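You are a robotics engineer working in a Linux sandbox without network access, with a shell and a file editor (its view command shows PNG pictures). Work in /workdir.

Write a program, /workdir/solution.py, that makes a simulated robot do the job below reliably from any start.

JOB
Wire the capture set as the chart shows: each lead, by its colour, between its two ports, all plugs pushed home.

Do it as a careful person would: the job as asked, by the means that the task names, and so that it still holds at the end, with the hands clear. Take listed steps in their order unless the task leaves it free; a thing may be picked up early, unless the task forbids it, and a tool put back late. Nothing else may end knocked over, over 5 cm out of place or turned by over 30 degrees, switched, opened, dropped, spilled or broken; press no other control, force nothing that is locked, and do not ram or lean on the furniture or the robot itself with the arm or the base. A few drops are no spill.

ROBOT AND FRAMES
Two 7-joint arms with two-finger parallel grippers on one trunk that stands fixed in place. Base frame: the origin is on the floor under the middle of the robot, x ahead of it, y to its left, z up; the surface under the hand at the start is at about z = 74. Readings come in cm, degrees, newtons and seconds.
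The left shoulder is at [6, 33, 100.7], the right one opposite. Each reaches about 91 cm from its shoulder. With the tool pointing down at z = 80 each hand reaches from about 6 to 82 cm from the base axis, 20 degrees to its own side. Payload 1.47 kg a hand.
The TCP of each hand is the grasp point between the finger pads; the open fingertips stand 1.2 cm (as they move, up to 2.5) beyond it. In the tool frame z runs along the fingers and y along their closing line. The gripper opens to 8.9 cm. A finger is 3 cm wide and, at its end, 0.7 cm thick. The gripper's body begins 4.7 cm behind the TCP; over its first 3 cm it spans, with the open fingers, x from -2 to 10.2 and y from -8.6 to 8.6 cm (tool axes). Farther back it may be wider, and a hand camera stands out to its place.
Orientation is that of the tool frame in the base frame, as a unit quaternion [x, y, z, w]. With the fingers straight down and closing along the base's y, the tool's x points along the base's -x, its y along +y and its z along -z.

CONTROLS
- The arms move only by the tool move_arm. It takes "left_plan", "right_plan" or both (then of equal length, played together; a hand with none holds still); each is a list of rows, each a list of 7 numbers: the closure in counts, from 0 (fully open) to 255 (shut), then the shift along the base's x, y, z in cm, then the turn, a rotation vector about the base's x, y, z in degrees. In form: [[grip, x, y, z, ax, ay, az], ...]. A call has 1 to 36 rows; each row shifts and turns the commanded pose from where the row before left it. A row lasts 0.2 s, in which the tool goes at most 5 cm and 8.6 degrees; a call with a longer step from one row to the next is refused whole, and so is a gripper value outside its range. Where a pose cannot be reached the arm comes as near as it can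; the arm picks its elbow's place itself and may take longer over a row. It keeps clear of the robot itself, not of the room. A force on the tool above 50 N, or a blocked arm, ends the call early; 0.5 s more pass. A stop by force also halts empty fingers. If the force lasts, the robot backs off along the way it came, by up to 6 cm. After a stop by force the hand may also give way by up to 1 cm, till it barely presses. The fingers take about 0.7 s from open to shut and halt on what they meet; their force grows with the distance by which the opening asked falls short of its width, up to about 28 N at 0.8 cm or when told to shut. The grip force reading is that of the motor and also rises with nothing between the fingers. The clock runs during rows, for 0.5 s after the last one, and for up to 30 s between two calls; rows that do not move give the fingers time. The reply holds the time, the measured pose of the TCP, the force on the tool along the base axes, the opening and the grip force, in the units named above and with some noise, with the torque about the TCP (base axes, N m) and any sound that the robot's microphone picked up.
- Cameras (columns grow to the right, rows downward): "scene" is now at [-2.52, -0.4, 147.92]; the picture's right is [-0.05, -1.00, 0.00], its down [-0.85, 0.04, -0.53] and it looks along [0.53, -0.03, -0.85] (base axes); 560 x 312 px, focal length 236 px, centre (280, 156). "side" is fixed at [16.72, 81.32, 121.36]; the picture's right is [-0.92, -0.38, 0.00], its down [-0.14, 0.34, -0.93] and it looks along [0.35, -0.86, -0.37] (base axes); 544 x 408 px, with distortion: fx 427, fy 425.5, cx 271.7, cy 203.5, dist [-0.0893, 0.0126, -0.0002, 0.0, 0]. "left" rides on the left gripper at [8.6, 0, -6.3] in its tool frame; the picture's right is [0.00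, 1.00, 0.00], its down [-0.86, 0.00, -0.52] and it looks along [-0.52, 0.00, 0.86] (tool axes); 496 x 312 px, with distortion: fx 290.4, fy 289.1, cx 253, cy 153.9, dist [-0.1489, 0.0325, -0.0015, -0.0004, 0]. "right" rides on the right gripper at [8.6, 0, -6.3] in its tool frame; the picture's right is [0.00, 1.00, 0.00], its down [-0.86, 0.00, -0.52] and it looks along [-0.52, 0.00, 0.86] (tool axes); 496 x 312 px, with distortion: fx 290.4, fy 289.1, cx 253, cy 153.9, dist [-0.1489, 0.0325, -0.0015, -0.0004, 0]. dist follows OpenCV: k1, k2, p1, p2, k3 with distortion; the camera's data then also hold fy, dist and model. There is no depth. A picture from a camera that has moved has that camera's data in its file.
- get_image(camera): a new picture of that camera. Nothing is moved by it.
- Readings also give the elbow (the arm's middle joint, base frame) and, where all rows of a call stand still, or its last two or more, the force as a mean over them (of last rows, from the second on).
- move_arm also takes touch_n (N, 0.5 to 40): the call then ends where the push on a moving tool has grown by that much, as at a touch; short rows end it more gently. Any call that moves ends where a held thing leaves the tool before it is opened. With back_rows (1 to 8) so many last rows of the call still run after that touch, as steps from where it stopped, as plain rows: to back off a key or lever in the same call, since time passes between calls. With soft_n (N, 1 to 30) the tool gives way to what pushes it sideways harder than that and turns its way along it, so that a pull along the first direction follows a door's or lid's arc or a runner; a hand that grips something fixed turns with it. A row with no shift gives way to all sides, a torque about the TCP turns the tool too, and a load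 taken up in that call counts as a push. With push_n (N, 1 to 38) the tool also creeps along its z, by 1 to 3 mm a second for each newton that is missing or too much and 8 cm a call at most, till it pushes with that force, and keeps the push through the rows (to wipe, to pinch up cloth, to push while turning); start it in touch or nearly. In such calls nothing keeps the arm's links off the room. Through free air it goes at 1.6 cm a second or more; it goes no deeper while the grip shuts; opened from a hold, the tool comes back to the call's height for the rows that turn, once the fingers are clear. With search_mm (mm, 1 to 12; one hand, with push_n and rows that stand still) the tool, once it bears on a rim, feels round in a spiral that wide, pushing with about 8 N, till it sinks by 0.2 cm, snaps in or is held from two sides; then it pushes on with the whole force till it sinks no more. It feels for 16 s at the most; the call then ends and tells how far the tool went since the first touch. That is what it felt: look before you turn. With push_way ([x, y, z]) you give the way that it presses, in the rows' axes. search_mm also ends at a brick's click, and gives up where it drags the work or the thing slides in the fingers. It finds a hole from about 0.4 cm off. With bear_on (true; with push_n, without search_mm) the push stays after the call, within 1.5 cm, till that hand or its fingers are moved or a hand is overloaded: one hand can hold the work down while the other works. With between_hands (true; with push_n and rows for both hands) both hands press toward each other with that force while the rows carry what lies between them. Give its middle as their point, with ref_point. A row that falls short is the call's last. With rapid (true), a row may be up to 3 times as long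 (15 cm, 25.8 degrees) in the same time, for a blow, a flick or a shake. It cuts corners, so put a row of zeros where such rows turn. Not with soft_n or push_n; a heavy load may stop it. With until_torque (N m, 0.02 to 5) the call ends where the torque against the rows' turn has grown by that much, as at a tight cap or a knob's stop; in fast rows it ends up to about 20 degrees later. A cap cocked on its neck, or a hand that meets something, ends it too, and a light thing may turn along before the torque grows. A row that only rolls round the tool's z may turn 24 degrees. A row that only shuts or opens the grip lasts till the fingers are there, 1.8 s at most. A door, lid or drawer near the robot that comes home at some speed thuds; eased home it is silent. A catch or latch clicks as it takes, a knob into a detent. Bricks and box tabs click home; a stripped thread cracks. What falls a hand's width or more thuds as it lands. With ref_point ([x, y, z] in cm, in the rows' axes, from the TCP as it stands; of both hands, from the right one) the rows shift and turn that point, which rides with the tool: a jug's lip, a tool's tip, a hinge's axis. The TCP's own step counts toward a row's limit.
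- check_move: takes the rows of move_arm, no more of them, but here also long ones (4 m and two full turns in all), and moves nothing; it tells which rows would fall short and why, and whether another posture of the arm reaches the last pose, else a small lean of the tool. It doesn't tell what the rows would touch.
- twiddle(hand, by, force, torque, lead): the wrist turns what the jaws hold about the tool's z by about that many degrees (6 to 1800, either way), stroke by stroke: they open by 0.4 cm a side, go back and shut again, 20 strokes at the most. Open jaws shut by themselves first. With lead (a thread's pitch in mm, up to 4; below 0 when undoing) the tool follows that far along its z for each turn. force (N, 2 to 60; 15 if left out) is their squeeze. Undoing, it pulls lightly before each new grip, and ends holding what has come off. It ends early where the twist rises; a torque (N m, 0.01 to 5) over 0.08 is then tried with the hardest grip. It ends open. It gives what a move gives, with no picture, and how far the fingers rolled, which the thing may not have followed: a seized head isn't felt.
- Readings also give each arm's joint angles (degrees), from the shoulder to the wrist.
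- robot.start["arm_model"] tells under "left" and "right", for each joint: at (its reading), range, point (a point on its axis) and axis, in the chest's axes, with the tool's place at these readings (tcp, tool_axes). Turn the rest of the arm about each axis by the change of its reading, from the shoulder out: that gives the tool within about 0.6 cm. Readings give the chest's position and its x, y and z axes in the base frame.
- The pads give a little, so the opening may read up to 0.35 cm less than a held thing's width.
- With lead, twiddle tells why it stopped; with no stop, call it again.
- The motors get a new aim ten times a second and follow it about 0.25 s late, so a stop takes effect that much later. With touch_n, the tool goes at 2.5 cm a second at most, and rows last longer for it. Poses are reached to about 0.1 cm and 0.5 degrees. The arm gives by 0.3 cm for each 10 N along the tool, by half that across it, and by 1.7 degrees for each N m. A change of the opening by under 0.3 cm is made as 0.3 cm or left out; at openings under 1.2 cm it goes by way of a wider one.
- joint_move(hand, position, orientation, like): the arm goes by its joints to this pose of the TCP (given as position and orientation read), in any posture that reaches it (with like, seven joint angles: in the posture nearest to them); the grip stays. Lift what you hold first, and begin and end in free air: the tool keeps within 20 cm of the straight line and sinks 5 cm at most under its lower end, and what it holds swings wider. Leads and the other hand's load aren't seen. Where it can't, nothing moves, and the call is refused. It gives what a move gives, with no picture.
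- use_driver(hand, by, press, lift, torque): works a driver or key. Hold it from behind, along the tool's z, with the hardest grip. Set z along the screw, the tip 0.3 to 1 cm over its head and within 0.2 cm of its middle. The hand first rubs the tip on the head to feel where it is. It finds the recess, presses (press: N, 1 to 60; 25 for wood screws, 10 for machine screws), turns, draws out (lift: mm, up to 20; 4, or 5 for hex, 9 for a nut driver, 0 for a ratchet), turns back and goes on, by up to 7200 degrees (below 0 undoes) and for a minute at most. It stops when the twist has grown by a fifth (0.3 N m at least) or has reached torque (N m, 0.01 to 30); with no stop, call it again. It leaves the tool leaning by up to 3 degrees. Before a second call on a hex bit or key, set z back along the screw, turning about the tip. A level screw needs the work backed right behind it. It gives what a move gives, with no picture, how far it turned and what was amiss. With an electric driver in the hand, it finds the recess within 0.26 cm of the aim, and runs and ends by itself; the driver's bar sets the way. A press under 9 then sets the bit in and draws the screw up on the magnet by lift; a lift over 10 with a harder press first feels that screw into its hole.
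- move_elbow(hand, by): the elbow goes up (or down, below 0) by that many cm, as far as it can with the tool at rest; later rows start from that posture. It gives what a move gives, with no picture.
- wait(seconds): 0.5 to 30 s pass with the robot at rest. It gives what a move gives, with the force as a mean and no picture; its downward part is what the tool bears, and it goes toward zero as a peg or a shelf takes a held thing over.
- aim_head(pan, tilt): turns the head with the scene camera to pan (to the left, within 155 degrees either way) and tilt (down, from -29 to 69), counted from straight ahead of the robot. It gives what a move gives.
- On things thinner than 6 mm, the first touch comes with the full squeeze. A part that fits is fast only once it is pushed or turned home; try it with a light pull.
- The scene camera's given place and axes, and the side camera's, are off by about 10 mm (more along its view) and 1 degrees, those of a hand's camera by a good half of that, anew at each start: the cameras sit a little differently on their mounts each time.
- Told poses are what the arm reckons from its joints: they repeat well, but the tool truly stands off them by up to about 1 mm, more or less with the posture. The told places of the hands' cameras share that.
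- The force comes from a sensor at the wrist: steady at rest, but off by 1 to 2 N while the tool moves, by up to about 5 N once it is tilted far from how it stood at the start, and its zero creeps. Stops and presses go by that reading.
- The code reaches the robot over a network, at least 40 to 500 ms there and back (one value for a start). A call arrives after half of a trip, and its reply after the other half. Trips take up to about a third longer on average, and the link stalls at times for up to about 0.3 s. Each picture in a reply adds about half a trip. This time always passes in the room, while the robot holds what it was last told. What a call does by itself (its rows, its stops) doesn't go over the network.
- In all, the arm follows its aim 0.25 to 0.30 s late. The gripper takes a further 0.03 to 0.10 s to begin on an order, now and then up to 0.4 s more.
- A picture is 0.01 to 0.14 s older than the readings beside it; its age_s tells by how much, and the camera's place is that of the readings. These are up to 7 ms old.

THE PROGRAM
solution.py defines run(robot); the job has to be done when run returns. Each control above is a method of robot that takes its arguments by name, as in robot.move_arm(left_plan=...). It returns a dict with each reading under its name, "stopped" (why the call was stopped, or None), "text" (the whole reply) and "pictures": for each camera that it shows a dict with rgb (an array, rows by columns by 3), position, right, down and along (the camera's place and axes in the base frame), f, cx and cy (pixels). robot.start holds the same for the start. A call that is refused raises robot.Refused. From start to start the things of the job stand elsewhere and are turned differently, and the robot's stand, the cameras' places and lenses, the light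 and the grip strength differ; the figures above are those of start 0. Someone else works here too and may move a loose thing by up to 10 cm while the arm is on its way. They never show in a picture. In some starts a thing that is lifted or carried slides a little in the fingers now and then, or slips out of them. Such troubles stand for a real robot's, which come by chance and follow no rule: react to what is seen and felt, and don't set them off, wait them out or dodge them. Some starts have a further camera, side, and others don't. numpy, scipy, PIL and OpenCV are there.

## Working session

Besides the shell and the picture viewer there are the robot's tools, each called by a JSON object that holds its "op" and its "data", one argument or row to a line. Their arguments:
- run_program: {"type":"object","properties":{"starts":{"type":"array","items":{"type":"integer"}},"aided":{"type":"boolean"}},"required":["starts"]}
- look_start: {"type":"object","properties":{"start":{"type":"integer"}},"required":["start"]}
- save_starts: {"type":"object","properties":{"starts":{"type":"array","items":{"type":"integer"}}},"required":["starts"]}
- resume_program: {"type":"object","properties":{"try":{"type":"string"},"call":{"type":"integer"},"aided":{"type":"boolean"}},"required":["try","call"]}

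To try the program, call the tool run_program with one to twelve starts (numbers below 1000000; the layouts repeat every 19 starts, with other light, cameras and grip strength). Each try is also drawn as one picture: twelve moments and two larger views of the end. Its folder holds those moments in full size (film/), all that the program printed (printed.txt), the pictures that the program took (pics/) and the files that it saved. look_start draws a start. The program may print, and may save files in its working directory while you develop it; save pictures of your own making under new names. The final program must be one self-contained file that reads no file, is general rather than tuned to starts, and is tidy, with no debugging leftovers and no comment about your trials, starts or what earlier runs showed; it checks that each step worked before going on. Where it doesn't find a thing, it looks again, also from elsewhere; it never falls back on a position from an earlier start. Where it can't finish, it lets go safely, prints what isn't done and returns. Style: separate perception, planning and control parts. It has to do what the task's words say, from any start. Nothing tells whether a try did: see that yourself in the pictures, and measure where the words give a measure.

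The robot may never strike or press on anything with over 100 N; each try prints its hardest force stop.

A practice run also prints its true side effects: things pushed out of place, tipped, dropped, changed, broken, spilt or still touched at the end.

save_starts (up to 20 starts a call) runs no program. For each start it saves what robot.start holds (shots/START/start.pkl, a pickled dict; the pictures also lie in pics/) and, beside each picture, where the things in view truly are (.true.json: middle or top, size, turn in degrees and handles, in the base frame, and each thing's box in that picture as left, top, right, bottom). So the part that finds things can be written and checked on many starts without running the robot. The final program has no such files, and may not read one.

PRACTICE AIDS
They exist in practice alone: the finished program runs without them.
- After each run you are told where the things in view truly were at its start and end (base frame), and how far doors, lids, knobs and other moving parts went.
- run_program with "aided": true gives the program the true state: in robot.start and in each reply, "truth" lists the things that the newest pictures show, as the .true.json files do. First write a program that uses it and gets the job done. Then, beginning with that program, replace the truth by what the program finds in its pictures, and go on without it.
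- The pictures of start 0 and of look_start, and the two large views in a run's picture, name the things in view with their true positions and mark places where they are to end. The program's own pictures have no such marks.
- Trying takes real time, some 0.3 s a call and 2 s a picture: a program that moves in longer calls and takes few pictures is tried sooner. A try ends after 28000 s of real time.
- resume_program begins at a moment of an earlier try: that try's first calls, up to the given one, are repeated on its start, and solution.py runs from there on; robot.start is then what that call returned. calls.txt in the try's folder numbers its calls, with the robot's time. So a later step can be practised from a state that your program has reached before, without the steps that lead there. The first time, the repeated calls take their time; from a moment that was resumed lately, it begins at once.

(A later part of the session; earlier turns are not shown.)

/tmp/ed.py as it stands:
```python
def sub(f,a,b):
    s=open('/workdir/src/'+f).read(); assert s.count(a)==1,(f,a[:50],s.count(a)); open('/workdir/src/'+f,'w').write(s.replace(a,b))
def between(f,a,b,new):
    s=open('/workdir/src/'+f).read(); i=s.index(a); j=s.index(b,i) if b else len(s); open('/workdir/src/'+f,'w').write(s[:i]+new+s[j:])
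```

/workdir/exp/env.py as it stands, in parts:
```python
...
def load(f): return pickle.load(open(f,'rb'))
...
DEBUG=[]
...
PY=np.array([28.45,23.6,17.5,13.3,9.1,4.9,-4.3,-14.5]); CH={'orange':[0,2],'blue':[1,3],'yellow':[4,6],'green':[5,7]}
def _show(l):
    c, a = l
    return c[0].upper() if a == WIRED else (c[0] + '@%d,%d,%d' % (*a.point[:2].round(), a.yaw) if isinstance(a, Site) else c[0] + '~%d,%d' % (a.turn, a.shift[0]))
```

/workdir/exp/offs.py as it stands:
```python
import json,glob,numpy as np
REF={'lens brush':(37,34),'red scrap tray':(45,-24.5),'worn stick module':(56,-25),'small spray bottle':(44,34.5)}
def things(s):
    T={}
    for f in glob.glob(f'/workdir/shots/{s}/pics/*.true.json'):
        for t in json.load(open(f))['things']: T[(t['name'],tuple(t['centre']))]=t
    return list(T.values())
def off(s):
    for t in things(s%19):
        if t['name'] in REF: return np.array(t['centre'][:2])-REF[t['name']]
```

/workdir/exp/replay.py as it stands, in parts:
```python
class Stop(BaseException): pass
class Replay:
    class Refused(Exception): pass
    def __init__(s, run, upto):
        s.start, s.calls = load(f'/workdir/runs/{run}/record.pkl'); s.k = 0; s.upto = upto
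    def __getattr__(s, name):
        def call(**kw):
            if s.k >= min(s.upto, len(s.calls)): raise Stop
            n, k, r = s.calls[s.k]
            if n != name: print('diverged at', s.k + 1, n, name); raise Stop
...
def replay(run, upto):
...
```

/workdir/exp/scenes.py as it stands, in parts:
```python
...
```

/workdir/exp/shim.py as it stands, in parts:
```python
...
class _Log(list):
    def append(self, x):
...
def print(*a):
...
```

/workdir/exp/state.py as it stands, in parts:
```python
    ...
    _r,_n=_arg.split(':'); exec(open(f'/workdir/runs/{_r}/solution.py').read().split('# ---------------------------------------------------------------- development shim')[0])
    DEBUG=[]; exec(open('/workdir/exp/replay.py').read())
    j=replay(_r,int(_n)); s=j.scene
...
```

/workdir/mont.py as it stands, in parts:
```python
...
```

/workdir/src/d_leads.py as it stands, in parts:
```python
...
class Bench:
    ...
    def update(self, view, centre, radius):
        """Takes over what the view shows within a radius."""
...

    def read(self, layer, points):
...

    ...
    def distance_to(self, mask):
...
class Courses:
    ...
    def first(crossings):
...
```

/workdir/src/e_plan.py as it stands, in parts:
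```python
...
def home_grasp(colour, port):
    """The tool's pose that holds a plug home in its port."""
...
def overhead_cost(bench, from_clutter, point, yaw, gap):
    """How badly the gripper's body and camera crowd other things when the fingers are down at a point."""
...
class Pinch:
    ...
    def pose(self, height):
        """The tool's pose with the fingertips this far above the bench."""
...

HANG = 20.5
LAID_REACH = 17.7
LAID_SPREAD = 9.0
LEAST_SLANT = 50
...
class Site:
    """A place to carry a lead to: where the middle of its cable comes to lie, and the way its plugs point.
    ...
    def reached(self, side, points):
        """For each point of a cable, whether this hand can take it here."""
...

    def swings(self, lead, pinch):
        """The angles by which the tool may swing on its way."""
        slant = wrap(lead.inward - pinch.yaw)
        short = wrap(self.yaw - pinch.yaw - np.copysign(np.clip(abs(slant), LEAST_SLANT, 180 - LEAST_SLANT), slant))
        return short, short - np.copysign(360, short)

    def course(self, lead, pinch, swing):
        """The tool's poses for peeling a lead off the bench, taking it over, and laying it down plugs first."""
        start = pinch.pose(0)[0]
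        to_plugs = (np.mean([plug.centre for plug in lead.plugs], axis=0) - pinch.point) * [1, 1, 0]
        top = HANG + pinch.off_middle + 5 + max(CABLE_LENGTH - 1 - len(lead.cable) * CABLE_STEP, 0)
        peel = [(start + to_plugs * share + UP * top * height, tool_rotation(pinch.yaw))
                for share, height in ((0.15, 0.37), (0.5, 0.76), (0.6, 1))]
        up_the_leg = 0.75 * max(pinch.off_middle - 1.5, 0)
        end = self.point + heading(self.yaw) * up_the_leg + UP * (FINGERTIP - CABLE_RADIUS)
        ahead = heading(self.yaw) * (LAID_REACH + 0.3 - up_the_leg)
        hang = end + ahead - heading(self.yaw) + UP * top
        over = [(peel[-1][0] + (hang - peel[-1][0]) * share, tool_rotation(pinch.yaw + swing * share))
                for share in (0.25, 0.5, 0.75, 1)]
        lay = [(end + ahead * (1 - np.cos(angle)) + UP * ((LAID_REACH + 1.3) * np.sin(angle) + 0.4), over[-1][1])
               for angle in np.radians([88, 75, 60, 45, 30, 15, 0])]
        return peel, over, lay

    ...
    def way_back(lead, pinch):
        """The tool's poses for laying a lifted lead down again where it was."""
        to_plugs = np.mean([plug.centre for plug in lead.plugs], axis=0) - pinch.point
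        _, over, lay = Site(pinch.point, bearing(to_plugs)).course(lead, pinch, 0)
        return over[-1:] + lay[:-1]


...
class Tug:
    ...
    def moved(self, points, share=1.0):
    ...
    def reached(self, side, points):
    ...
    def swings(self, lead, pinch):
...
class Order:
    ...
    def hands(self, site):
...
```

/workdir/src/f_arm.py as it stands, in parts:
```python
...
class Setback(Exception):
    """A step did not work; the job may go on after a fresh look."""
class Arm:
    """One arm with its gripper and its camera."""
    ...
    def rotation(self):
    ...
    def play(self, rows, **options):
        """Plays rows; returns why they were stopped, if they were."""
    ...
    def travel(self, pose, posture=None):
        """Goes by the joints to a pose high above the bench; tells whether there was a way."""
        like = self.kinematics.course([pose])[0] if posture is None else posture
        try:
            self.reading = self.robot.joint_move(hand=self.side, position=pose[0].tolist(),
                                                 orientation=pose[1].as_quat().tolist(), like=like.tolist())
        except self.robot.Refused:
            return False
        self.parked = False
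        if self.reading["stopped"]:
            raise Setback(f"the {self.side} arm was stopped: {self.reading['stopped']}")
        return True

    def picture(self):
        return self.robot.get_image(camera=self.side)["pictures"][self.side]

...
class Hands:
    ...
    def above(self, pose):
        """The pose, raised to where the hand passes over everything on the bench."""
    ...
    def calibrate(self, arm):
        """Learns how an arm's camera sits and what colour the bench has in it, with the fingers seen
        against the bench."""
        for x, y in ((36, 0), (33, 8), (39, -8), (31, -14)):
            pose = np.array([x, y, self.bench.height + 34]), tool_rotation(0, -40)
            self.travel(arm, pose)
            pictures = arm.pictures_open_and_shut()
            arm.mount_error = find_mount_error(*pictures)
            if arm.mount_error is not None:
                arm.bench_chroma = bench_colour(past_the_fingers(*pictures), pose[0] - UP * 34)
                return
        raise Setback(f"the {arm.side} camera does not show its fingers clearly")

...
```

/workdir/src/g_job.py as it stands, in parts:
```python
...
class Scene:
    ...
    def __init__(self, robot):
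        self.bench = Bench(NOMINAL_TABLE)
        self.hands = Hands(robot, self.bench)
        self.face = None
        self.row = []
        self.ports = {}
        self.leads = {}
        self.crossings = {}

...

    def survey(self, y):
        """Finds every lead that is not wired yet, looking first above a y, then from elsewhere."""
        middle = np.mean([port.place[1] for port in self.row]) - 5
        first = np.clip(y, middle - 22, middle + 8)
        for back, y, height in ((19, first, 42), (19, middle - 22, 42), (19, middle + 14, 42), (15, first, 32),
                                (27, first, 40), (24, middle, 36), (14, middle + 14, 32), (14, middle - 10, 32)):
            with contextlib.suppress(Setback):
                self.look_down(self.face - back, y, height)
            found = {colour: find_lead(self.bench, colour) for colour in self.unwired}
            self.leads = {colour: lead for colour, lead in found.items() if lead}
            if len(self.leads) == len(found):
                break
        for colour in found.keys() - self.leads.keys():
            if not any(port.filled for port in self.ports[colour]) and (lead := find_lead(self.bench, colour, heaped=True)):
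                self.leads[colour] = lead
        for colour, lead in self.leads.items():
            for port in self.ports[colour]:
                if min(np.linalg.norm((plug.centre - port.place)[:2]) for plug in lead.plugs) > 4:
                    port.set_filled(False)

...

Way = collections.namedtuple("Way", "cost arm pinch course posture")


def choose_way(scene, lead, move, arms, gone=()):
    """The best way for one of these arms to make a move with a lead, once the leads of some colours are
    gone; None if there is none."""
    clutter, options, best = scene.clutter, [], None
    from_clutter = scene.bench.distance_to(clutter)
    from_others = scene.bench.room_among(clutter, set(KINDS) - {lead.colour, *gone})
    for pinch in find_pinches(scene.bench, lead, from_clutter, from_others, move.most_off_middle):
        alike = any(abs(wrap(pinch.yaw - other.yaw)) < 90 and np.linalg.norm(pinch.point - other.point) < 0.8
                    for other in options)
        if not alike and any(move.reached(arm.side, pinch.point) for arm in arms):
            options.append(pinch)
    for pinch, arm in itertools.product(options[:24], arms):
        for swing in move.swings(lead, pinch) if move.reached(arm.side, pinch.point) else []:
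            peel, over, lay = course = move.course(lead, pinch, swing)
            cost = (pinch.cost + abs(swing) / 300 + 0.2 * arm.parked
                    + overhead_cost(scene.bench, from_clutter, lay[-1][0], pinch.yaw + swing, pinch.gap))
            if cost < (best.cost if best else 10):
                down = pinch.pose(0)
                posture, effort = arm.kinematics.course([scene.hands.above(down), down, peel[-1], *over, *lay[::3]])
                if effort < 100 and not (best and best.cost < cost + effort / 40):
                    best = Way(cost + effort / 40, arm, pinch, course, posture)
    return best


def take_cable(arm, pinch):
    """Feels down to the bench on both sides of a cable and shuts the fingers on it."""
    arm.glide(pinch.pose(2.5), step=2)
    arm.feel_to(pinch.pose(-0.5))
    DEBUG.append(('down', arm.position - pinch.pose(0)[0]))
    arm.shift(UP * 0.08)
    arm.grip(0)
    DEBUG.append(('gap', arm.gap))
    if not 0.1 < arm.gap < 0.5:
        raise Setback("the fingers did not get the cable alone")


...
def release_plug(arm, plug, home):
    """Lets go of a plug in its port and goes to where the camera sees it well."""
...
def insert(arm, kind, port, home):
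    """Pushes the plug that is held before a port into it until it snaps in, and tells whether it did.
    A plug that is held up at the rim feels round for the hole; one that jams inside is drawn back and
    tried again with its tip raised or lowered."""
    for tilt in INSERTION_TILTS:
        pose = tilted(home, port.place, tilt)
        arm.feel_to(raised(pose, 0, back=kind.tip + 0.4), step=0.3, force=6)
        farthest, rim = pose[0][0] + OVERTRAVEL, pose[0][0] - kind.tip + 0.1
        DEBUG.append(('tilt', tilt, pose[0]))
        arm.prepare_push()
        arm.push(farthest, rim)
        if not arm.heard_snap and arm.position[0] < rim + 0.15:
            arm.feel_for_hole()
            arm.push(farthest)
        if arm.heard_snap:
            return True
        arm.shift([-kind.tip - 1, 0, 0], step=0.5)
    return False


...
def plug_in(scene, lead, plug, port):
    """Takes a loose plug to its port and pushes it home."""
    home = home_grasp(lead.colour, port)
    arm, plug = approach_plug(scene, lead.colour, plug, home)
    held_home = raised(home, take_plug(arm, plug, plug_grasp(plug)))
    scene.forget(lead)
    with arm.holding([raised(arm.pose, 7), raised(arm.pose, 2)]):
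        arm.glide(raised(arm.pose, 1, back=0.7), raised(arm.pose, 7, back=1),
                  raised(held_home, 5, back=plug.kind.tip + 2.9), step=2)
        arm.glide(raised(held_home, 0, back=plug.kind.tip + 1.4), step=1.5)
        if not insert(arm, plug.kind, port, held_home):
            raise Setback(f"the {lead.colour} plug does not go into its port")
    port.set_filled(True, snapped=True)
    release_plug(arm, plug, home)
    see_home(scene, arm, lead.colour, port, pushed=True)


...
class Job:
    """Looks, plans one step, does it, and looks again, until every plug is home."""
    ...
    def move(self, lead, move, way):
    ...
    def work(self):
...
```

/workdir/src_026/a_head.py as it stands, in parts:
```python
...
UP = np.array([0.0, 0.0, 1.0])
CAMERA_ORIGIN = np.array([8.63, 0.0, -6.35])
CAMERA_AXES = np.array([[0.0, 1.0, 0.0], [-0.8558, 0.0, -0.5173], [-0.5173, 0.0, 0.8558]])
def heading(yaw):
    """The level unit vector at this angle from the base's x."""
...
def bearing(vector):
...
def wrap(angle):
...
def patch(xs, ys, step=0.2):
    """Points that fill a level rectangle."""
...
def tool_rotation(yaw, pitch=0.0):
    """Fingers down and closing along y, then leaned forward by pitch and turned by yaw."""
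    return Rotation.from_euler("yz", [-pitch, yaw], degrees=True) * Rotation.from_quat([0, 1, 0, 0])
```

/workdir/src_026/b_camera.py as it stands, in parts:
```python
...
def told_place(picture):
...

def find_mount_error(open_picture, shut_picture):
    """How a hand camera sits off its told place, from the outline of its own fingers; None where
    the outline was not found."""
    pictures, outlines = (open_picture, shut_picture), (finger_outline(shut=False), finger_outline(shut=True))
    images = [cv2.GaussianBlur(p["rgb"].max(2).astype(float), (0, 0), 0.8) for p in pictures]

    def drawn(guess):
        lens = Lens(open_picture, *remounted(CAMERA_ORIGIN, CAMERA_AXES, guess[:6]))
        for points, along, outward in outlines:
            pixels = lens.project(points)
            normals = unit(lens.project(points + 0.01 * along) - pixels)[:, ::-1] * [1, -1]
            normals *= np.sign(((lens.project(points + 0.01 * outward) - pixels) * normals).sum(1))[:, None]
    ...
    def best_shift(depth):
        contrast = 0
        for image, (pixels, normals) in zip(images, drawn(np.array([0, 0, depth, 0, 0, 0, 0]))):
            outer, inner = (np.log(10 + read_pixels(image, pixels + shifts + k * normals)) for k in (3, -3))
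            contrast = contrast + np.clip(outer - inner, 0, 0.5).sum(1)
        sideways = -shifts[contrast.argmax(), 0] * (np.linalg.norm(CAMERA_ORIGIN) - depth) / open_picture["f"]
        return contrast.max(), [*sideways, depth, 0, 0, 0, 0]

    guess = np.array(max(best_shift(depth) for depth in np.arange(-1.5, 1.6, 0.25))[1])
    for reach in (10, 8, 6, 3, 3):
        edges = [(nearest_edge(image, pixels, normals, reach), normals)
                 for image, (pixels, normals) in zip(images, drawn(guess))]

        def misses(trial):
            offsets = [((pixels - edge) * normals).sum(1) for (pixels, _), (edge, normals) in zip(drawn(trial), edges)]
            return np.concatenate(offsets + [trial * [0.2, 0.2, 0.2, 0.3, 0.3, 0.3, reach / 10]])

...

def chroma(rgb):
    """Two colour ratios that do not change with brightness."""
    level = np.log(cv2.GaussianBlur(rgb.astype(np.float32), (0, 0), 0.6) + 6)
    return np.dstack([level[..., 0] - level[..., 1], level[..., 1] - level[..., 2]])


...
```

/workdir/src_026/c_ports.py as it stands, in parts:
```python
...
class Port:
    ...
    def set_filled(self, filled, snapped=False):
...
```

View /workdir/v/a.png

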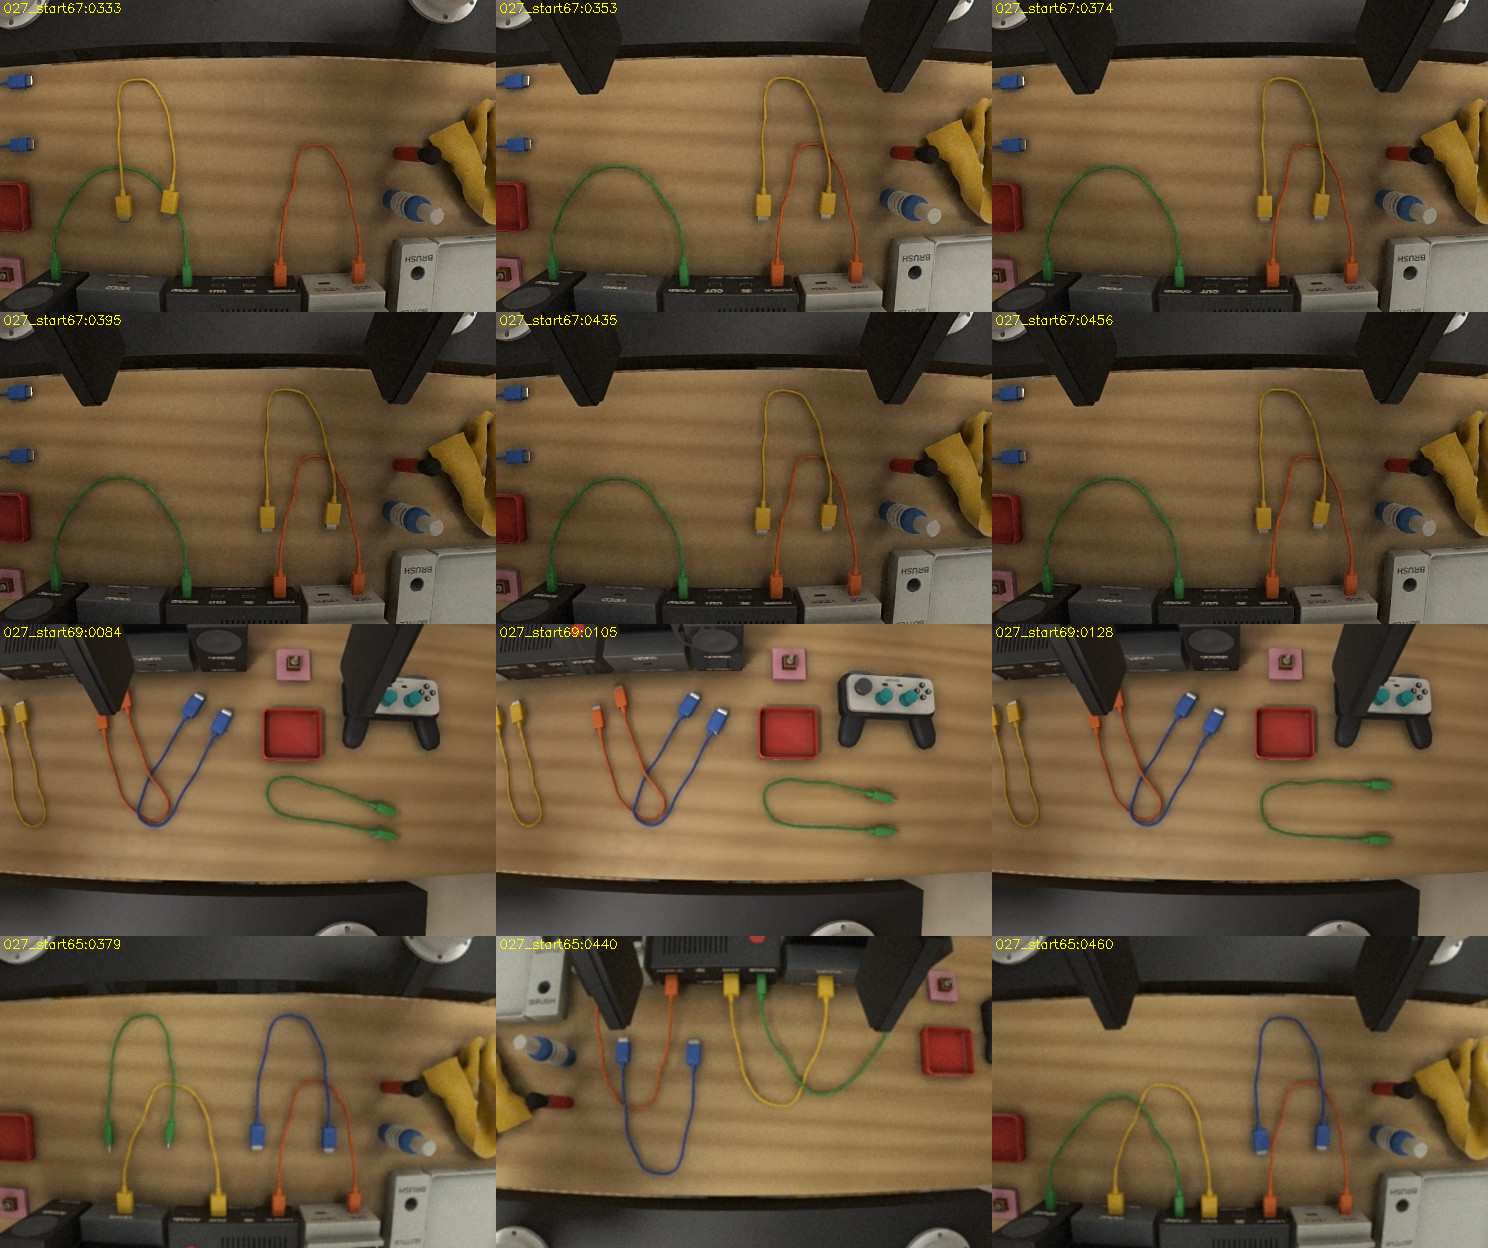

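```bash
cd /workdir && cp -r src src_027 && cat /tmp/ed.py && cat > /tmp/e1.py <<'E'
exec(open('/tmp/ed.py').read())
# 1. told mount
sub('b_camera','''def find_mount_error(open_picture, shut_picture):
    """How a hand camera sits off its told place, from the outline of its own fingers; None where
    the outline was not found."""
''','''def find_mount_error(open_picture, shut_picture):
    """How a hand camera sits off its usual mount, from the outline of its own fingers; None where
    the outline was not found."""
''')
sub('b_camera','np.arange(-1.5, 1.6, 0.25))[1])','np.arange(-2, 3.1, 0.25))[1])')
sub('b_camera','''def chroma(rgb):''','''def told_mount_error(picture, tool_pose):
    """By how much a picture's own data already put its camera off the usual mount, beyond their noise."""
    mount = tool_pose[1].inv().apply(told_place(picture)[0] - tool_pose[0])
    shift = CAMERA_AXES @ (mount - CAMERA_ORIGIN)
    return np.r_[np.where(np.abs(shift) > (0.2, 0.2, 0.08), shift, 0), 0, 0, 0]


def chroma(rgb):''')
sub('f_arm','''            arm.mount_error = find_mount_error(*pictures)
            if arm.mount_error is not None:
''','''            error = find_mount_error(*pictures)
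            if error is not None:
                arm.mount_error = error - told_mount_error(pictures[0], arm.pose)
                DEBUG.append(('mount', arm.side, error, arm.mount_error[2]))
''')
# 2. felt correction
sub('g_job','''        self.row = []
''','''        self.row = []
        self.felt = [np.zeros(3)]
''')
sub('g_job','''    def survey(self, y):''','''    def correct_ports(self, offset):
        """Takes in by how much a port was felt to be off its place, and shifts all ports to suit."""
        before = np.median(self.felt, axis=0)
        self.felt.append(before + offset)
        shift = np.median(self.felt, axis=0) - before
        DEBUG.append(('felt', offset, before + shift))
        for port in self.row:
            port.place, port.leeway = port.place + shift, port.leeway + shift[0]

    def survey(self, y):''')
sub('g_job','''    """Pushes the plug that is held before a port into it until it snaps in, and tells whether it did.
    A plug that is held up at the rim feels round for the hole; one that jams inside is drawn back and
    tried again with its tip raised or lowered."""''','''    """Pushes the plug that is held before a port into it until it snaps in, and returns by how much that
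    was off the place aimed at. A plug that is held up at the rim feels round for the hole; one that jams
    inside is drawn back and tried again with its tip raised or lowered."""''')
sub('g_job','''            return True
        arm.shift([-kind.tip - 1, 0, 0], step=0.5)
    return False
''','''            return arm.position - pose[0]
        arm.shift([-kind.tip - 1, 0, 0], step=0.5)
    raise Setback("the plug does not go into its port")
''')
sub('g_job','''        if not insert(arm, plug.kind, port, held_home):
            raise Setback(f"the {lead.colour} plug does not go into its port")
    port.set_filled(True, snapped=True)
    release_plug(arm, plug, home)
''','''        scene.correct_ports(insert(arm, plug.kind, port, held_home))
    port.set_filled(True, snapped=True)
    release_plug(arm, plug, home_grasp(lead.colour, port))
''')
E
python3 /tmp/e1.py; cat /tmp/t1.py
cat > /tmp/f6.py <<'E'
exec(open('/workdir/exp/env.py').read())
import re
np.set_printoptions(precision=2,suppress=True,linewidth=200)
nums=lambda s:[float(x) for x in re.findall(r'-?\d+\.?\d*(?:e-?\d+)?',s)]
allv=[]
for d in sorted(glob.glob('/workdir/runs/027_start*')):
    n=int(d.split('start')[-1]); L=open(d+'/notes.txt').read().split('\n'); o=off(n%19) if callable(off) else off[n%19]
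    st,calls=load(d+'/record.pkl')
    f=nums([l for l in L if ' face ' in l][0][12:]); err=np.array([55+o[0]-f[0],np.mean(PY+o[1]-f[3:]),77.2-f[2]])
    out=[];nom=None
    for l in L:
        t=l[12:]
        if t.startswith('tilt'): nom=np.array(nums(t)[1:4])
        if t.strip().startswith('step') and t.endswith('True') and nom is not None:
            name,k,r=calls[int(l[:4])]; s='left' if 'left_plan' in k else 'right'
            out.append(r[s+'_position']-nom); nom=None
    out=np.array(out); print(n,err,np.median(out,0),out.std(0)); allv.append(out-err)
a=np.vstack(allv); print(np.median(a,0),a.std(0))
E
python3 /tmp/f6.py
```

```text
def sub(f,a,b):
    s=open('/workdir/src/'+f).read(); assert s.count(a)==1,(f,a[:50],s.count(a)); open('/workdir/src/'+f,'w').write(s.replace(a,b))
def between(f,a,b,new):
    s=open('/workdir/src/'+f).read(); i=s.index(a); j=s.index(b,i) if b else len(s); open('/workdir/src/'+f,'w').write(s[:i]+new+s[j:])
exec(open('/workdir/exp/scenes.py').read())
for run in sys.argv[1:] or LAY:
    j=job_of(run); sc=j.scene; sc.bench.front=sc.face-BENCH_DEPTH; t1=time.time(); DEBUG.clear()
    sc.look_at_crossing=lambda *a:set()
    l,m,w=j.plan()
    print('L%d'%(int(run.split('t')[-1])%19),*DEBUG[-1],'%.1fs'%(time.time()-t1),w and (w.arm.side,w.pinch.off_middle,round(float(w.cost),2)),[d[1] for d in DEBUG if d[0]=='barred'],flush=True)
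55 [0.02 0.04 0.05] [ 0.01  0.1  -0.11] [0.1  0.05 0.06]
57 [-0.98 -0.05  0.39] [-0.87 -0.09  0.36] [0.11 0.07 0.1 ]
58 [ 0.03  0.03 -0.02] [ 0.05  0.04 -0.09] [0.11 0.02 0.03]
59 [-0.02  0.02  0.05] [ 0.    0.02 -0.02] [0.03 0.05 0.02]
61 [ 0.02 -0.02  0.03] [-0.02 -0.01 -0.03] [0.08 0.03 0.06]
62 [ 0.02  0.13 -0.08] [ 0.1   0.08 -0.14] [0.07 0.07 0.02]
65 [-0.02  0.05  0.07] [-0.01  0.04 -0.04] [0.05 0.01 0.02]
67 [-0.01  0.04  0.04] [ 0.03  0.04 -0.04] [0.05 0.04 0.03]
68 [-0.09 -0.06  0.01] [-0.03 -0.03 -0.03] [0.06 0.02 0.02]
69 [-0.1   0.   -0.04] [-0.07  0.   -0.09] [0.11 0.03 0.05]
70 [-0.07 -0.06 -0.04] [ 0.   -0.02 -0.1 ] [0.07 0.01 0.03]
75 [-0.19 -0.18  0.25] [-0.15 -0.14  0.17] [0.19 0.12 0.16]
[ 0.04  0.   -0.06] [0.11 0.06 0.08]Traceback (most recent call last):
  File "/tmp/e1.py", line 3, in <module>
    sub('b_camera','''def find_mount_error(open_picture, shut_picture):
    ~~~^^^^^^^^^^^^^^^^^^^^^^^^^^^^^^^^^^^^^^^^^^^^^^^^^^^^^^^^^^^^^^^^
        """How a hand camera sits off its told place, from the outline of its own fingers; None where
        ^^^^^^^^^^^^^^^^^^^^^^^^^^^^^^^^^^^^^^^^^^^^^^^^^^^^^^^^^^^^^^^^^^^^^^^^^^^^^^^^^^^^^^^^^^^^^
    ...<3 lines>...
        the outline was not found."""
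        ^^^^^^^^^^^^^^^^^^^^^^^^^^^^^
    ''')
    ^^^^
  File "<string>", line 2, in sub
FileNotFoundError: [Errno 2] No such file or directory: '/workdir/src/b_camera'
```

{"op": "save_starts", "data": {
  "starts": [1000,1001,1002,1003,1004,1005,1006,1007,1008,1009,1010,1011,1012,1013,1014,1015,1016,1017,1018,1019]
}}

```text
shots/1000: start.pkl, pics/000_scene.true.json, pics/000_right.true.json, pics/000_left.true.json, pics/000_side.true.json
shots/1001: start.pkl, pics/000_scene.true.json, pics/000_right.true.json, pics/000_left.true.json, pics/000_side.true.json
shots/1002: start.pkl, pics/000_scene.true.json, pics/000_right.true.json, pics/000_left.true.json, pics/000_side.true.json
shots/1003: start.pkl, pics/000_scene.true.json, pics/000_right.true.json, pics/000_left.true.json, pics/000_side.true.json
shots/1004: start.pkl, pics/000_scene.true.json, pics/000_right.true.json, pics/000_left.true.json, pics/000_side.true.json
shots/1005: start.pkl, pics/000_scene.true.json, pics/000_right.true.json, pics/000_left.true.json, pics/000_side.true.json
shots/1006: start.pkl, pics/000_scene.true.json, pics/000_right.true.json, pics/000_left.true.json, pics/000_side.true.json
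shots/1007: start.pkl, pics/000_scene.true.json, pics/000_right.true.json, pics/000_left.true.json, pics/000_side.true.json
shots/1008: start.pkl, pics/000_scene.true.json, pics/000_right.true.json, pics/000_left.true.json, pics/000_side.true.json
shots/1009: start.pkl, pics/000_scene.true.json, pics/000_right.true.json, pics/000_left.true.json, pics/000_side.true.json
shots/1010: start.pkl, pics/000_scene.true.json, pics/000_right.true.json, pics/000_left.true.json, pics/000_side.true.json
shots/1011: start.pkl, pics/000_scene.true.json, pics/000_right.true.json, pics/000_left.true.json, pics/000_side.true.json
shots/1012: start.pkl, pics/000_scene.true.json, pics/000_right.true.json, pics/000_left.true.json, pics/000_side.true.json
shots/1013: start.pkl, pics/000_scene.true.json, pics/000_right.true.json, pics/000_left.true.json, pics/000_side.true.json
shots/1014: start.pkl, pics/000_scene.true.json, pics/000_right.true.json, pics/000_left.true.json, pics/000_side.true.json
shots/1015: start.pkl, pics/000_scene.true.json, pics/000_right.true.json, pics/000_left.true.json, pics/000_side.true.json
shots/1016: start.pkl, pics/000_scene.true.json, pics/000_right.true.json, pics/000_left.true.json, pics/000_side.true.json
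shots/1017: start.pkl, pics/000_scene.true.json, pics/000_right.true.json, pics/000_left.true.json, pics/000_side.true.json
shots/1018: start.pkl, pics/000_scene.true.json, pics/000_right.true.json, pics/000_left.true.json, pics/000_side.true.json
shots/1019: start.pkl, pics/000_scene.true.json, pics/000_right.true.json, pics/000_left.true.json, pics/000_side.true.json
```

```bash
cd /workdir && sed -i "s/sub('\([a-z]_[a-z]*\)'/sub('\1.py'/" /tmp/e1.py && python3 /tmp/e1.py && cat > /tmp/e2.py <<'E'
exec(open('/tmp/ed.py').read())
sub('g_job.py','''        self.felt = [np.zeros(3)]
''','''        self.felt_offsets, self.correction = [np.zeros(3)], np.zeros(3)
''')
between('g_job.py','    def correct_ports','    def survey','''    def correct_ports(self, offset):
        """Takes in by how much a port was felt to be off its place, and shifts all ports to suit, as far
        as that is more than a plug's play."""
        self.felt_offsets.append(self.correction + offset)
        typical = np.median(self.felt_offsets, axis=0)
        shift = typical - np.clip(typical, -0.06, 0.06) - self.correction
        self.correction = self.correction + shift
        DEBUG.append(('felt', offset, self.correction))
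        for port in self.row:
            port.place, port.leeway = port.place + shift, port.leeway + shift[0]

''')
# 3. peel aside
sub('e_plan.py','''    def swings(self, lead, pinch):
        """The angles by which the tool may swing on its way."""
        slant = wrap(lead.inward - pinch.yaw)
        short = wrap(self.yaw - pinch.yaw - np.copysign(np.clip(abs(slant), LEAST_SLANT, 180 - LEAST_SLANT), slant))
        return short, short - np.copysign(360, short)

    def course(self, lead, pinch, swing):
        """The tool's poses for peeling a lead off the bench, taking it over, and laying it down plugs first."""
''','''    def courses(self, lead, pinch, room):
        """The courses that may be taken, each with its cost: the tool may swing either way round, and rise
        to one side so that the hanging lead keeps clear of things. room tells how far points are from those."""
        slant = wrap(lead.inward - pinch.yaw)
        short = wrap(self.yaw - pinch.yaw - np.copysign(np.clip(abs(slant), LEAST_SLANT, 180 - LEAST_SLANT), slant))
        for swing, aside in itertools.product((short, short - np.copysign(360, short)), (0, 3.5, -3.5, 7, -7)):
            peel, over, _ = course = self.course(lead, pinch, swing, aside)
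            hanging = np.array([at + turn.apply(patch((-HANG_HALF_WIDTH, HANG_HALF_WIDTH), (0, 0), 1))
                                for at, turn in peel + over])
            swept = np.linspace(hanging[:-1], hanging[1:], 6)
            yield abs(swing) / 300 + 0.08 * abs(aside) + max(3 - room(swept).min(), 0), course

    def course(self, lead, pinch, swing=0.0, aside=0.0):
        """The tool's poses for peeling a lead off the bench, taking it over, and laying it down plugs first."""
''')
sub('e_plan.py','''        peel = [(start + to_plugs * share + UP * top * height, tool_rotation(pinch.yaw))
                for share, height in ((0.15, 0.37), (0.5, 0.76), (0.6, 1))]
''','''        peel = [(start + np.dot(shares, [to_plugs, aside * heading(bearing(to_plugs) + 90), UP * top]), tool_rotation(pinch.yaw))
                for shares in ((0.15, 0.6, 0.37), (0.5, 1, 0.76), (0.6, 1, 1))]
''')
sub('e_plan.py','course(lead, pinch, 0)','course(lead, pinch)')
sub('e_plan.py','''HANG = 20.5
''','''HANG = 20.5
HANG_HALF_WIDTH = 5.5
''')
sub('e_plan.py','''    def swings(self, lead, pinch):
        return [self.turn]

    def course(self, lead, pinch, swing):
        poses = [(self.moved(pinch.pose(height)[0], share), tool_rotation(pinch.yaw + swing * share))
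                 for share, height in ((0, 1), (0.5, 1), (1, 1), (1, 0.3))]
        return poses[:1], poses[1:3], poses[2:]
''','''    def courses(self, lead, pinch, room):
        poses = [(self.moved(pinch.pose(height)[0], share), tool_rotation(pinch.yaw + self.turn * share))
                 for share, height in ((0, 1), (0.5, 1), (1, 1), (1, 0.3))]
        yield 0.0, (poses[:1], poses[1:3], poses[2:])
''')
between('g_job.py','    for pinch, arm in itertools.product(options[:24], arms):','def take_cable','''    candidates = []
    for pinch in options[:24]:
        for cost, course in move.courses(lead, pinch, functools.partial(scene.bench.read, from_clutter)):
            end, turn = course[-1][-1]
            cost += pinch.cost + overhead_cost(scene.bench, from_clutter, end, tool_yaw(turn), pinch.gap)
            candidates += [Way(cost + 0.2 * arm.parked, arm, pinch, course, None)
                           for arm in arms if move.reached(arm.side, pinch.point)]
    for way in sorted(candidates, key=lambda way: way.cost)[:MOST_WAYS_TRIED]:
        if way.cost >= (best.cost if best else 10):
            break
        down, (peel, over, lay) = way.pinch.pose(0), way.course
        posture, effort = way.arm.kinematics.course([scene.hands.above(down), down, peel[-1], *over, *lay[::3]])
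        if effort < 100 and not (best and best.cost < way.cost + effort / 40):
            best = way._replace(cost=way.cost + effort / 40, posture=posture)
    return best


''')
sub('g_job.py','''"cost arm pinch course posture")
''','''"cost arm pinch course posture")
MOST_WAYS_TRIED = 150
''')
sub('a_head.py','''* Rotation.from_quat([0, 1, 0, 0])
''','''* Rotation.from_quat([0, 1, 0, 0])


def tool_yaw(rotation):
    return bearing(rotation.apply([-1, 0, 0]))
''')
E
python3 /tmp/e2.py; cat exp/scenes.py; time python3 /tmp/t1.py
```

```text
exec(open('/workdir/exp/env.py').read())
np.set_printoptions(precision=2,suppress=True,linewidth=200)
LAY=load('/workdir/exp/layouts.pkl')
class Dummy:
    class Refused(Exception): pass
def job_of(run):
    d=LAY[run]; r=Dummy(); r.start=d['start']; j=Job(r); sc=j.scene
    sc.bench.shares={c:v.copy() for c,v in d['shares'].items()}; sc.bench.bare=d['bare'].copy(); sc.bench.set_height(d['h']); sc.face=d['face']
    sc.row=[Port(*p) for p in d['row']]; sc.ports={c:[sc.row[k] for k in v] for c,v in CH.items()}; sc.crossings=dict(d['cross'])
    sc.leads={c:find_lead(sc.bench,c) for c in KINDS}
    return j
L0 19.03 5987 o@32,-22,-90 y@27,1,0 Y G o@27,17,0 O b@27,17,0 B 7.9s ('right', 1.25, 1.3) []
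L2 13.61 1970 y@27,-53,90 b~-30,4 b@22,5,0 G B o@22,3,0 O y@22,-7,0 Y 8.1s ('right', 0.25, 0.64) []
L4 16.83 10292 g@27,-17,-90 o@22,12,0 b@22,-8,0 Y O b@22,12,0 B g@22,2,0 G 10.6s ('right', 0.25, 1.78) []
L5 12.27 7945 o@27,-17,-90 g@22,2,0 b@22,18,0 G y~30,4 y@22,2,0 B o@22,18,0 O y@22,8,0 Y 8.1s ('right', 0.25, 1.28) []
L7 11.9 3204 g@36,-17,-90 y@32,14,0 o@32,28,0 Y o@32,24,0 O b@32,22,0 g@32,2,0 G B 6.7s ('right', 1.0, 4.12) []
L10 11.57 1987 y@27,-53,90 g@22,-11,0 O b~-16,4 b@22,7,0 G B y@22,-7,0 Y 7.6s ('right', 0.75, 2.42) []
L11 10.95 2047 y@37,-36,-90 b@32,5,0 G B o@32,-1,0 O y@32,-11,0 Y 5.1s ('right', 0.75, 0.74) []
L12 12.0 1944 g@30,-22,-90 y@27,-48,90 b~30,0 o@22,19,0 O b@22,7,0 B y@22,-1,0 Y g@22,-3,0 G 6.5s ('right', 2.75, 2.46) []
L14 17.85 1785 o~-30,0 o@30,-23,-90 b@26,-53,90 y@22,-6,0 Y G o@22,16,0 O b@22,12,0 B 6.7s ('right', 10.25, 2.0) []
L15 6.07 369 y@32,-15,-90 o@27,19,0 O b@27,17,0 G B y@27,3,0 Y 2.9s ('right', 0.25, 0.85) []
L16 8.56 1544 y@27,-3,0 g@32,-22,-90 o@27,15,0 O b@27,13,0 B Y g@27,-7,0 G 4.7s ('left', 1.75, 0.77) []
L18 17.47 4603 o~30,0 y~-30,0 y@37,-17,-90 b@32,24,0 g@32,-8,0 b@32,20,0 B o@32,14,0 G O y@32,4,0 Y 11.2s ('left', 7.25, 1.83) []
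L1 8.68 1380 g@32,-47,90 o@27,14,0 y@27,0,0 O b@27,18,0 B Y g@27,-2,0 G 4.7s ('right', 0.0, 1.07) []
L8 10.23 1146 b@26,-52,90 o@30,-24,-90 y@22,-10,0 Y g@22,-12,0 o@22,10,0 O b@22,8,0 G B 4.7s ('right', 0.0, 0.67) []
real	1m44.878s
user	1m43.811s
sys	0m0.437s
```

```bash
cd /workdir && cat > /tmp/f7.py <<'E'
exec(open('/workdir/exp/env.py').read()); exec(open('/workdir/exp/replay.py').read())
np.set_printoptions(precision=1,suppress=True,linewidth=200)
_ml=move_lead
def move_lead(scene,lead,move,way):
    peel,over,lay=way.course
    fc=scene.bench.distance_to(scene.clutter)
    hanging=np.array([at + turn.apply(patch((-5.5,5.5),(0,0),1)) for at,turn in peel+over])
    print(R.k,_show((lead.colour,move)),way.arm.side,way.pinch.point[:2],round(way.pinch.yaw),'top',peel[-1][0],'room',scene.bench.read(fc,hanging).min(1),round(way.cost,2),flush=True)
    if isinstance(move,Site): print('    ',[round(float(c),1) for c,_ in move.courses(lead,way.pinch,functools.partial(scene.bench.read,fc))])
    return _ml(scene,lead,move,way)
run=sys.argv[1]; R=Replay(run,int(sys.argv[2])); j=Job(R)
Arm.glide_=Arm.glide
try: j.work()
except Stop: pass
E
python3 /tmp/f7.py 027_start70 222
```

```text
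66 o@32,-27,-90 right [27.2  0.6] 248 top [ 36.3  -5.2 102.7] room [20.6 19.9 18.4 14.7  9.2  3.3  6.5] 0.76
     [0.2, 0.6, 0.5, 1.2, 0.7, 1.0, 1.3, 1.3, 1.6, 1.6]
diverged at 70 get_image move_arm
```

```bash
cd /workdir && cat > /tmp/f7.py <<'E'
exec(open('/workdir/exp/env.py').read())
np.set_printoptions(precision=1,suppress=True,linewidth=200)
import types
old=types.ModuleType('old'); sys.modules['old']=old; O=old.__dict__
for _f in sorted(glob.glob('/workdir/src_027/[a-y]_*.py')): exec(compile(open(_f).read(),_f,'exec'),O)
O.update(DEBUG=[],_show=lambda l:'',load=load); exec(open('/workdir/exp/replay.py').read(),O)
_ml=O['move_lead']
def ml(scene,lead,move,way):
    if isinstance(move,O['Site']):
        m=Site(move.point,move.yaw); t=time.time(); w=choose_way(scene,lead,m,scene.hands.arms); t=time.time()-t
        fc=scene.bench.distance_to(scene.clutter); out=[]
        for x in (way,w):
            if x is None: out.append('NONE'); continue
            peel,over,lay=x.course
            h=np.array([at + turn.apply(patch((-5.5,5.5),(0,0),1)) for at,turn in peel+over]); h=np.linspace(h[:-1],h[1:],6)
            out.append(f"{x.arm.side[0]} {x.pinch.point[:2]} {x.pinch.yaw:.0f} top {peel[-1][0][:2]} room {scene.bench.read(fc,h).min():.1f} cost {x.cost:.1f}")
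        print(R.k,_show((lead.colour,m)),' | '.join(out),'%.1fs'%t,flush=True)
    return _ml(scene,lead,move,way)
O['move_lead']=ml
for run in sys.argv[1:]:
    print(run); R=O['Replay'](run,99999); j=O['Job'](R)
    try: j.work()
    except O['Stop']: pass
E
(python3 /tmp/f7.py 027_start70 027_start62 027_start58 > /tmp/o1.txt 2>&1 &  python3 /tmp/f7.py 027_start67 027_start69 027_start59 > /tmp/o2.txt 2>&1; wait); cat /tmp/o1.txt /tmp/o2.txt | cut -c1-170
```

```text
027_start70
66 o@32,-27,-90 r [28.5  1.9] 22 top [36.8 -4.7] room 2.3 cost 0.8 | r [27.2  0.6] 248 top [36.3 -5.2] room 3.3 cost 0.8 0.5s
91 b@27,0,0 r [34.4 -6.3] 66 top [ 44.  -11.5] room 9.2 cost 0.2 | r [34.4 -6.3] 66 top [ 44.  -11.5] room 9.2 cost 0.2 0.3s
111 g@27,-18,0 r [34.9 15.2] 73 top [44.7 11.2] room 4.7 cost 0.3 | r [34.9 15.2] 73 top [44.7 11.2] room 4.7 cost 0.3 0.3s
131 b@27,4,0 r [26.9 -0.5] 94 top [37.6 -0.4] room 12.0 cost -0.1 | r [26.9 -0.5] 94 top [37.6 -0.4] room 12.0 cost -0.1 0.3s
213 y@27,-18,0 r [28.  22.4] 124 top [37.6 18.8] room 2.0 cost 1.7 | r [28.  22.4] -56 top [36.3 15.5] room 5.2 cost 2.0 0.4s
297 o@27,4,0 r [ 31.7 -27.1] 190 top [ 31.  -37.8] room 3.6 cost 0.7 | r [ 31.7 -27.1] 190 top [ 31.  -37.8] room 3.6 cost 0.7 0.5s
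376 y@27,-4,0 r [ 26.4 -17.8] -80 top [ 36.8 -19.6] room 6.6 cost 0.1 | r [ 26.4 -17.8] -80 top [ 36.8 -19.6] room 6.6 cost 0.1 0.4s
027_start62
51 g@26,-17,-90 r [28.9 12.5] 149 top [38.4 17.5] room 4.7 cost 1.5 | r [28.9 12.5] 149 top [38.4 17.5] room 4.7 cost 1.5 0.9s
78 o@22,16,0 r [24.3 -3.5] -72 top [33.3  2.5] room 10.8 cost 0.5 | r [24.3 -3.5] -72 top [33.3  2.5] room 10.8 cost 0.5 0.3s
99 o@22,12,0 r [21.8 16.8] 251 top [32.3 17.1] room 11.6 cost 0.2 | r [21.8 16.8] 251 top [32.3 17.1] room 11.6 cost 0.2 0.4s
167 o@22,2,0 r [21.6 12.4] -101 top [32.  12.9] room 10.2 cost 0.0 | r [21.6 12.4] -101 top [32.  12.9] room 10.2 cost 0.0 0.3s
187 o@22,14,0 r [21.7  2.6] -102 top [32.1  3.2] room 11.9 cost 0.1 | r [21.7  2.6] -102 top [32.1  3.2] room 11.9 cost 0.1 0.3s
266 b@22,12,0 l [23.2 -8.7] -91 top [34.1 -9.2] room 2.9 cost 0.2 | l [23.2 -8.7] -91 top [34.1 -9.2] room 2.9 cost 0.3 0.4s
289 y@22,-4,0 l [27.4 20.1] 166 top [35.2 26.6] room 6.9 cost 0.8 | l [27.4 20.1] 166 top [35.2 26.6] room 6.9 cost 0.8 0.7s
368 y@22,4,0 l [21.8 -2.8] 99 top [31.9 -5.5] room 6.3 cost 0.1 | l [21.8 -2.8] 99 top [31.9 -5.5] room 6.3 cost 0.1 0.3s
447 g@22,2,0 l [ 28. -16.] 7 top [ 24.9 -26.4] room 3.3 cost 0.9 | l [ 28. -16.] 7 top [ 24.9 -26.4] room 3.3 cost 0.9 0.6s
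027_start58
57 g@31,-48,90 r [29.1  5.1] 136 top [39.4  8.3] room 3.1 cost 1.0 | r [29.1  5.1] 136 top [39.4  8.3] room 3.1 cost 1.0 0.4s
79 o@27,13,0 r [27.1 -5.6] 283 top [37.3 -2.1] room 10.9 cost 0.3 | r [27.1 -5.6] 283 top [37.3 -2.1] room 10.9 cost 0.3 0.4s
100 y@27,-1,0 l [31.1 33.8] 3 top [39.5 28.7] room 0.7 cost 1.6 | l [31.1 33.8] 3 top [35.9 22.7] room 4.2 cost 2.1 0.2s
122 o@27,17,0 l [26.5 13.5] 272 top [37.  13.3] room 10.0 cost 0.0 | l [26.5 13.5] 272 top [37.  13.3] room 10.0 cost 0.0 0.4s
340 g@27,-3,0 r [ 30.9 -47.9] 182 top [ 31.3 -37.6] room 0.0 cost 0.5 | r [ 29.2 -47.3] -37 top [ 27.2 -36.9] room 3.3 cost 1.4 0.5s
027_start67
55 y@27,-53,90 r [26.1 22. ] 54 top [36.3 18.8] room 0.0 cost 1.5 | r [26.7 22.7] 31 top [34.2 12.5] room 3.2 cost 2.3 0.6s
103 b@22,11,0 l [ 19.3 -17.7] -98 top [ 30.2 -18.8] room 6.1 cost 0.3 | l [ 19.3 -17.7] -98 top [ 30.2 -18.8] room 6.1 cost 0.3 0.4s
123 g@22,-19,0 l [29.7 -0.5] 104 top [40. -2.] room 6.9 cost 3.5 | l [29.7 -0.5] 104 top [40. -2.] room 6.9 cost 3.5 0.3s
144 g@22,-19,0 l [ 21.2 -17.4] 103 top [ 31.2 -18.9] room 6.1 cost 0.2 | l [ 21.2 -17.4] 103 top [ 31.2 -18.9] room 6.1 cost 0.2 0.5s
227 y@22,-13,0 r [ 26.8 -52.6] 172 top [ 26.1 -42.2] room 0.3 cost 0.5 | r [ 26.8 -52.6] 172 top [ 19.1 -42.7] room 3.0 cost 1.2 0.7s
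251 b@27,-49,90 r [21.9 11.4] 94 top [32.6 12.3] room 4.2 cost 0.7 | r [21.9 11.4] 94 top [32.6 12.3] room 4.2 cost 0.7 0.8s
333 y@22,9,0 r [ 21.7 -12.2] -95 top [ 32.3 -11.6] room 8.2 cost 0.1 | r [ 21.7 -12.2] -95 top [ 32.3 -11.6] room 8.2 cost 0.1 0.5s
353 y@22,9,0 r [21.9  9.5] 260 top [32.4 10.1] room 8.0 cost -0.1 | r [21.9  9.5] 260 top [32.4 10.1] room 8.0 cost -0.1 0.2s
374 y@22,9,0 r [21.9  9.9] -100 top [32.4 10.4] room 7.8 cost -0.1 | r [21.9  9.9] -100 top [32.4 10.4] room 7.8 cost -0.1 0.2s
395 y@22,9,0 r [21.8  9.4] 259 top [32.3 10.2] room 7.9 cost -0.1 | r [21.8  9.4] 259 top [32.3 10.2] room 7.9 cost -0.1 0.2s
415 y@22,9,0 r [21.8  9.3] 268 top [32.2 10.4] room 7.8 cost -0.1 | r [21.8  9.3] 268 top [32.2 10.4] room 7.8 cost -0.1 0.2s
435 y@22,9,0 r [21.9  9.8] 260 top [32.4 10.2] room 7.9 cost -0.1 | r [21.9  9.8] 260 top [32.4 10.2] room 7.9 cost -0.1 0.2s
514 b@22,9,0 r [ 26.6 -48.7] 3 top [ 26.1 -38.5] room 4.6 cost 0.9 | r [ 26.6 -48.7] 3 top [ 26.1 -38.5] room 4.6 cost 0.9 0.8s
027_start69
63 g@30,-21,-90 r [26.4 11.2] 144 top [36.5 10.4] room 2.4 cost 1.6 | r [26.4 11.2] 144 top [36.5 10.4] room 2.4 cost 2.2 0.2s
84 g@30,-21,-90 r [ 30.8 -21.4] 17 top [ 28.7 -32. ] room 0.9 cost 0.7 | r [ 30.8 -21.4] 17 top [ 25.3 -31.3] room 2.9 cost 1.0 0.4s
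105 g@30,-21,-90 r [ 31.2 -21.5] 344 top [ 29.5 -32.2] room 0.4 cost 0.5 | r [ 30.3 -21.4] 6 top [ 25.7 -31.8] room 3.0 cost 0.8 0.5s
128 y@27,-47,90 r [26.6 14.8] 106 top [36.8 18.2] room 2.2 cost 0.8 | r [26.6 16.1] 248 top [36.8 18.7] room 4.0 cost 1.1 0.5s
175 b@22,20,0 r [ 26.  -10.3] 257 top [ 36.8 -11.7] room 3.5 cost 0.4 | r [ 26.  -10.3] 257 top [ 36.8 -11.7] room 3.5 cost 0.4 0.4s
255 o@22,14,0 l [29.1 -9.1] 118 top [37.9 -3. ] room 8.2 cost 0.3 | l [29.1 -9.1] 118 top [37.9 -3. ] room 8.2 cost 0.3 0.4s
275 y@22,0,0 r [ 26.6 -47.5] -12 top [ 26.4 -37.3] room 0.4 cost 0.9 | r [ 26.6 -47.5] -12 top [ 19.4 -37.4] room 3.1 cost 1.5 0.2s
297 o@22,16,0 r [21.8 14.1] -99 top [32.2 13.5] room 8.0 cost 0.2 | r [21.8 14.1] -99 top [32.2 13.5] room 8.0 cost 0.2 0.4s
317 o@22,14,0 r [21.9 16.2] -100 top [31.8 16.7] room 7.8 cost 0.1 | r [21.9 16.2] -100 top [31.8 16.7] room 7.8 cost 0.1 0.4s
453 g@22,-2,0 r [ 29.  -21.5] 6 top [ 28.6 -32.2] room 0.1 cost 1.2 | r [ 29.  -21.5] 6 top [ 21.6 -32. ] room 4.8 cost 1.5 0.6s
027_start59
83 y@27,-49,90 r [21.9 10.1] 106 top [32.  14.1] room 3.9 cost 0.7 | r [21.9 10.1] 106 top [32.  14.1] room 3.9 cost 0.7 0.4s
107 b@22,9,0 l [ 25.7 -21.1] -101 top [ 36.6 -20.9] room 4.0 cost 0.6 | l [ 25.7 -21.1] -101 top [ 36.6 -20.9] room 4.0 cost 0.6 0.5s
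248 o@22,3,0 r [19.8 -1.4] -114 top [29.6 -5.9] room 8.3 cost 0.1 | r [19.8 -1.4] -114 top [29.6 -5.9] room 8.3 cost 0.1 0.2s
327 y@22,-9,0 r [ 26.4 -48.7] 173 top [ 25.8 -38.4] room 1.3 cost 0.7 | r [ 26.4 -48.7] 173 top [ 22.3 -38.6] room 3.1 cost 1.0 0.5s
```

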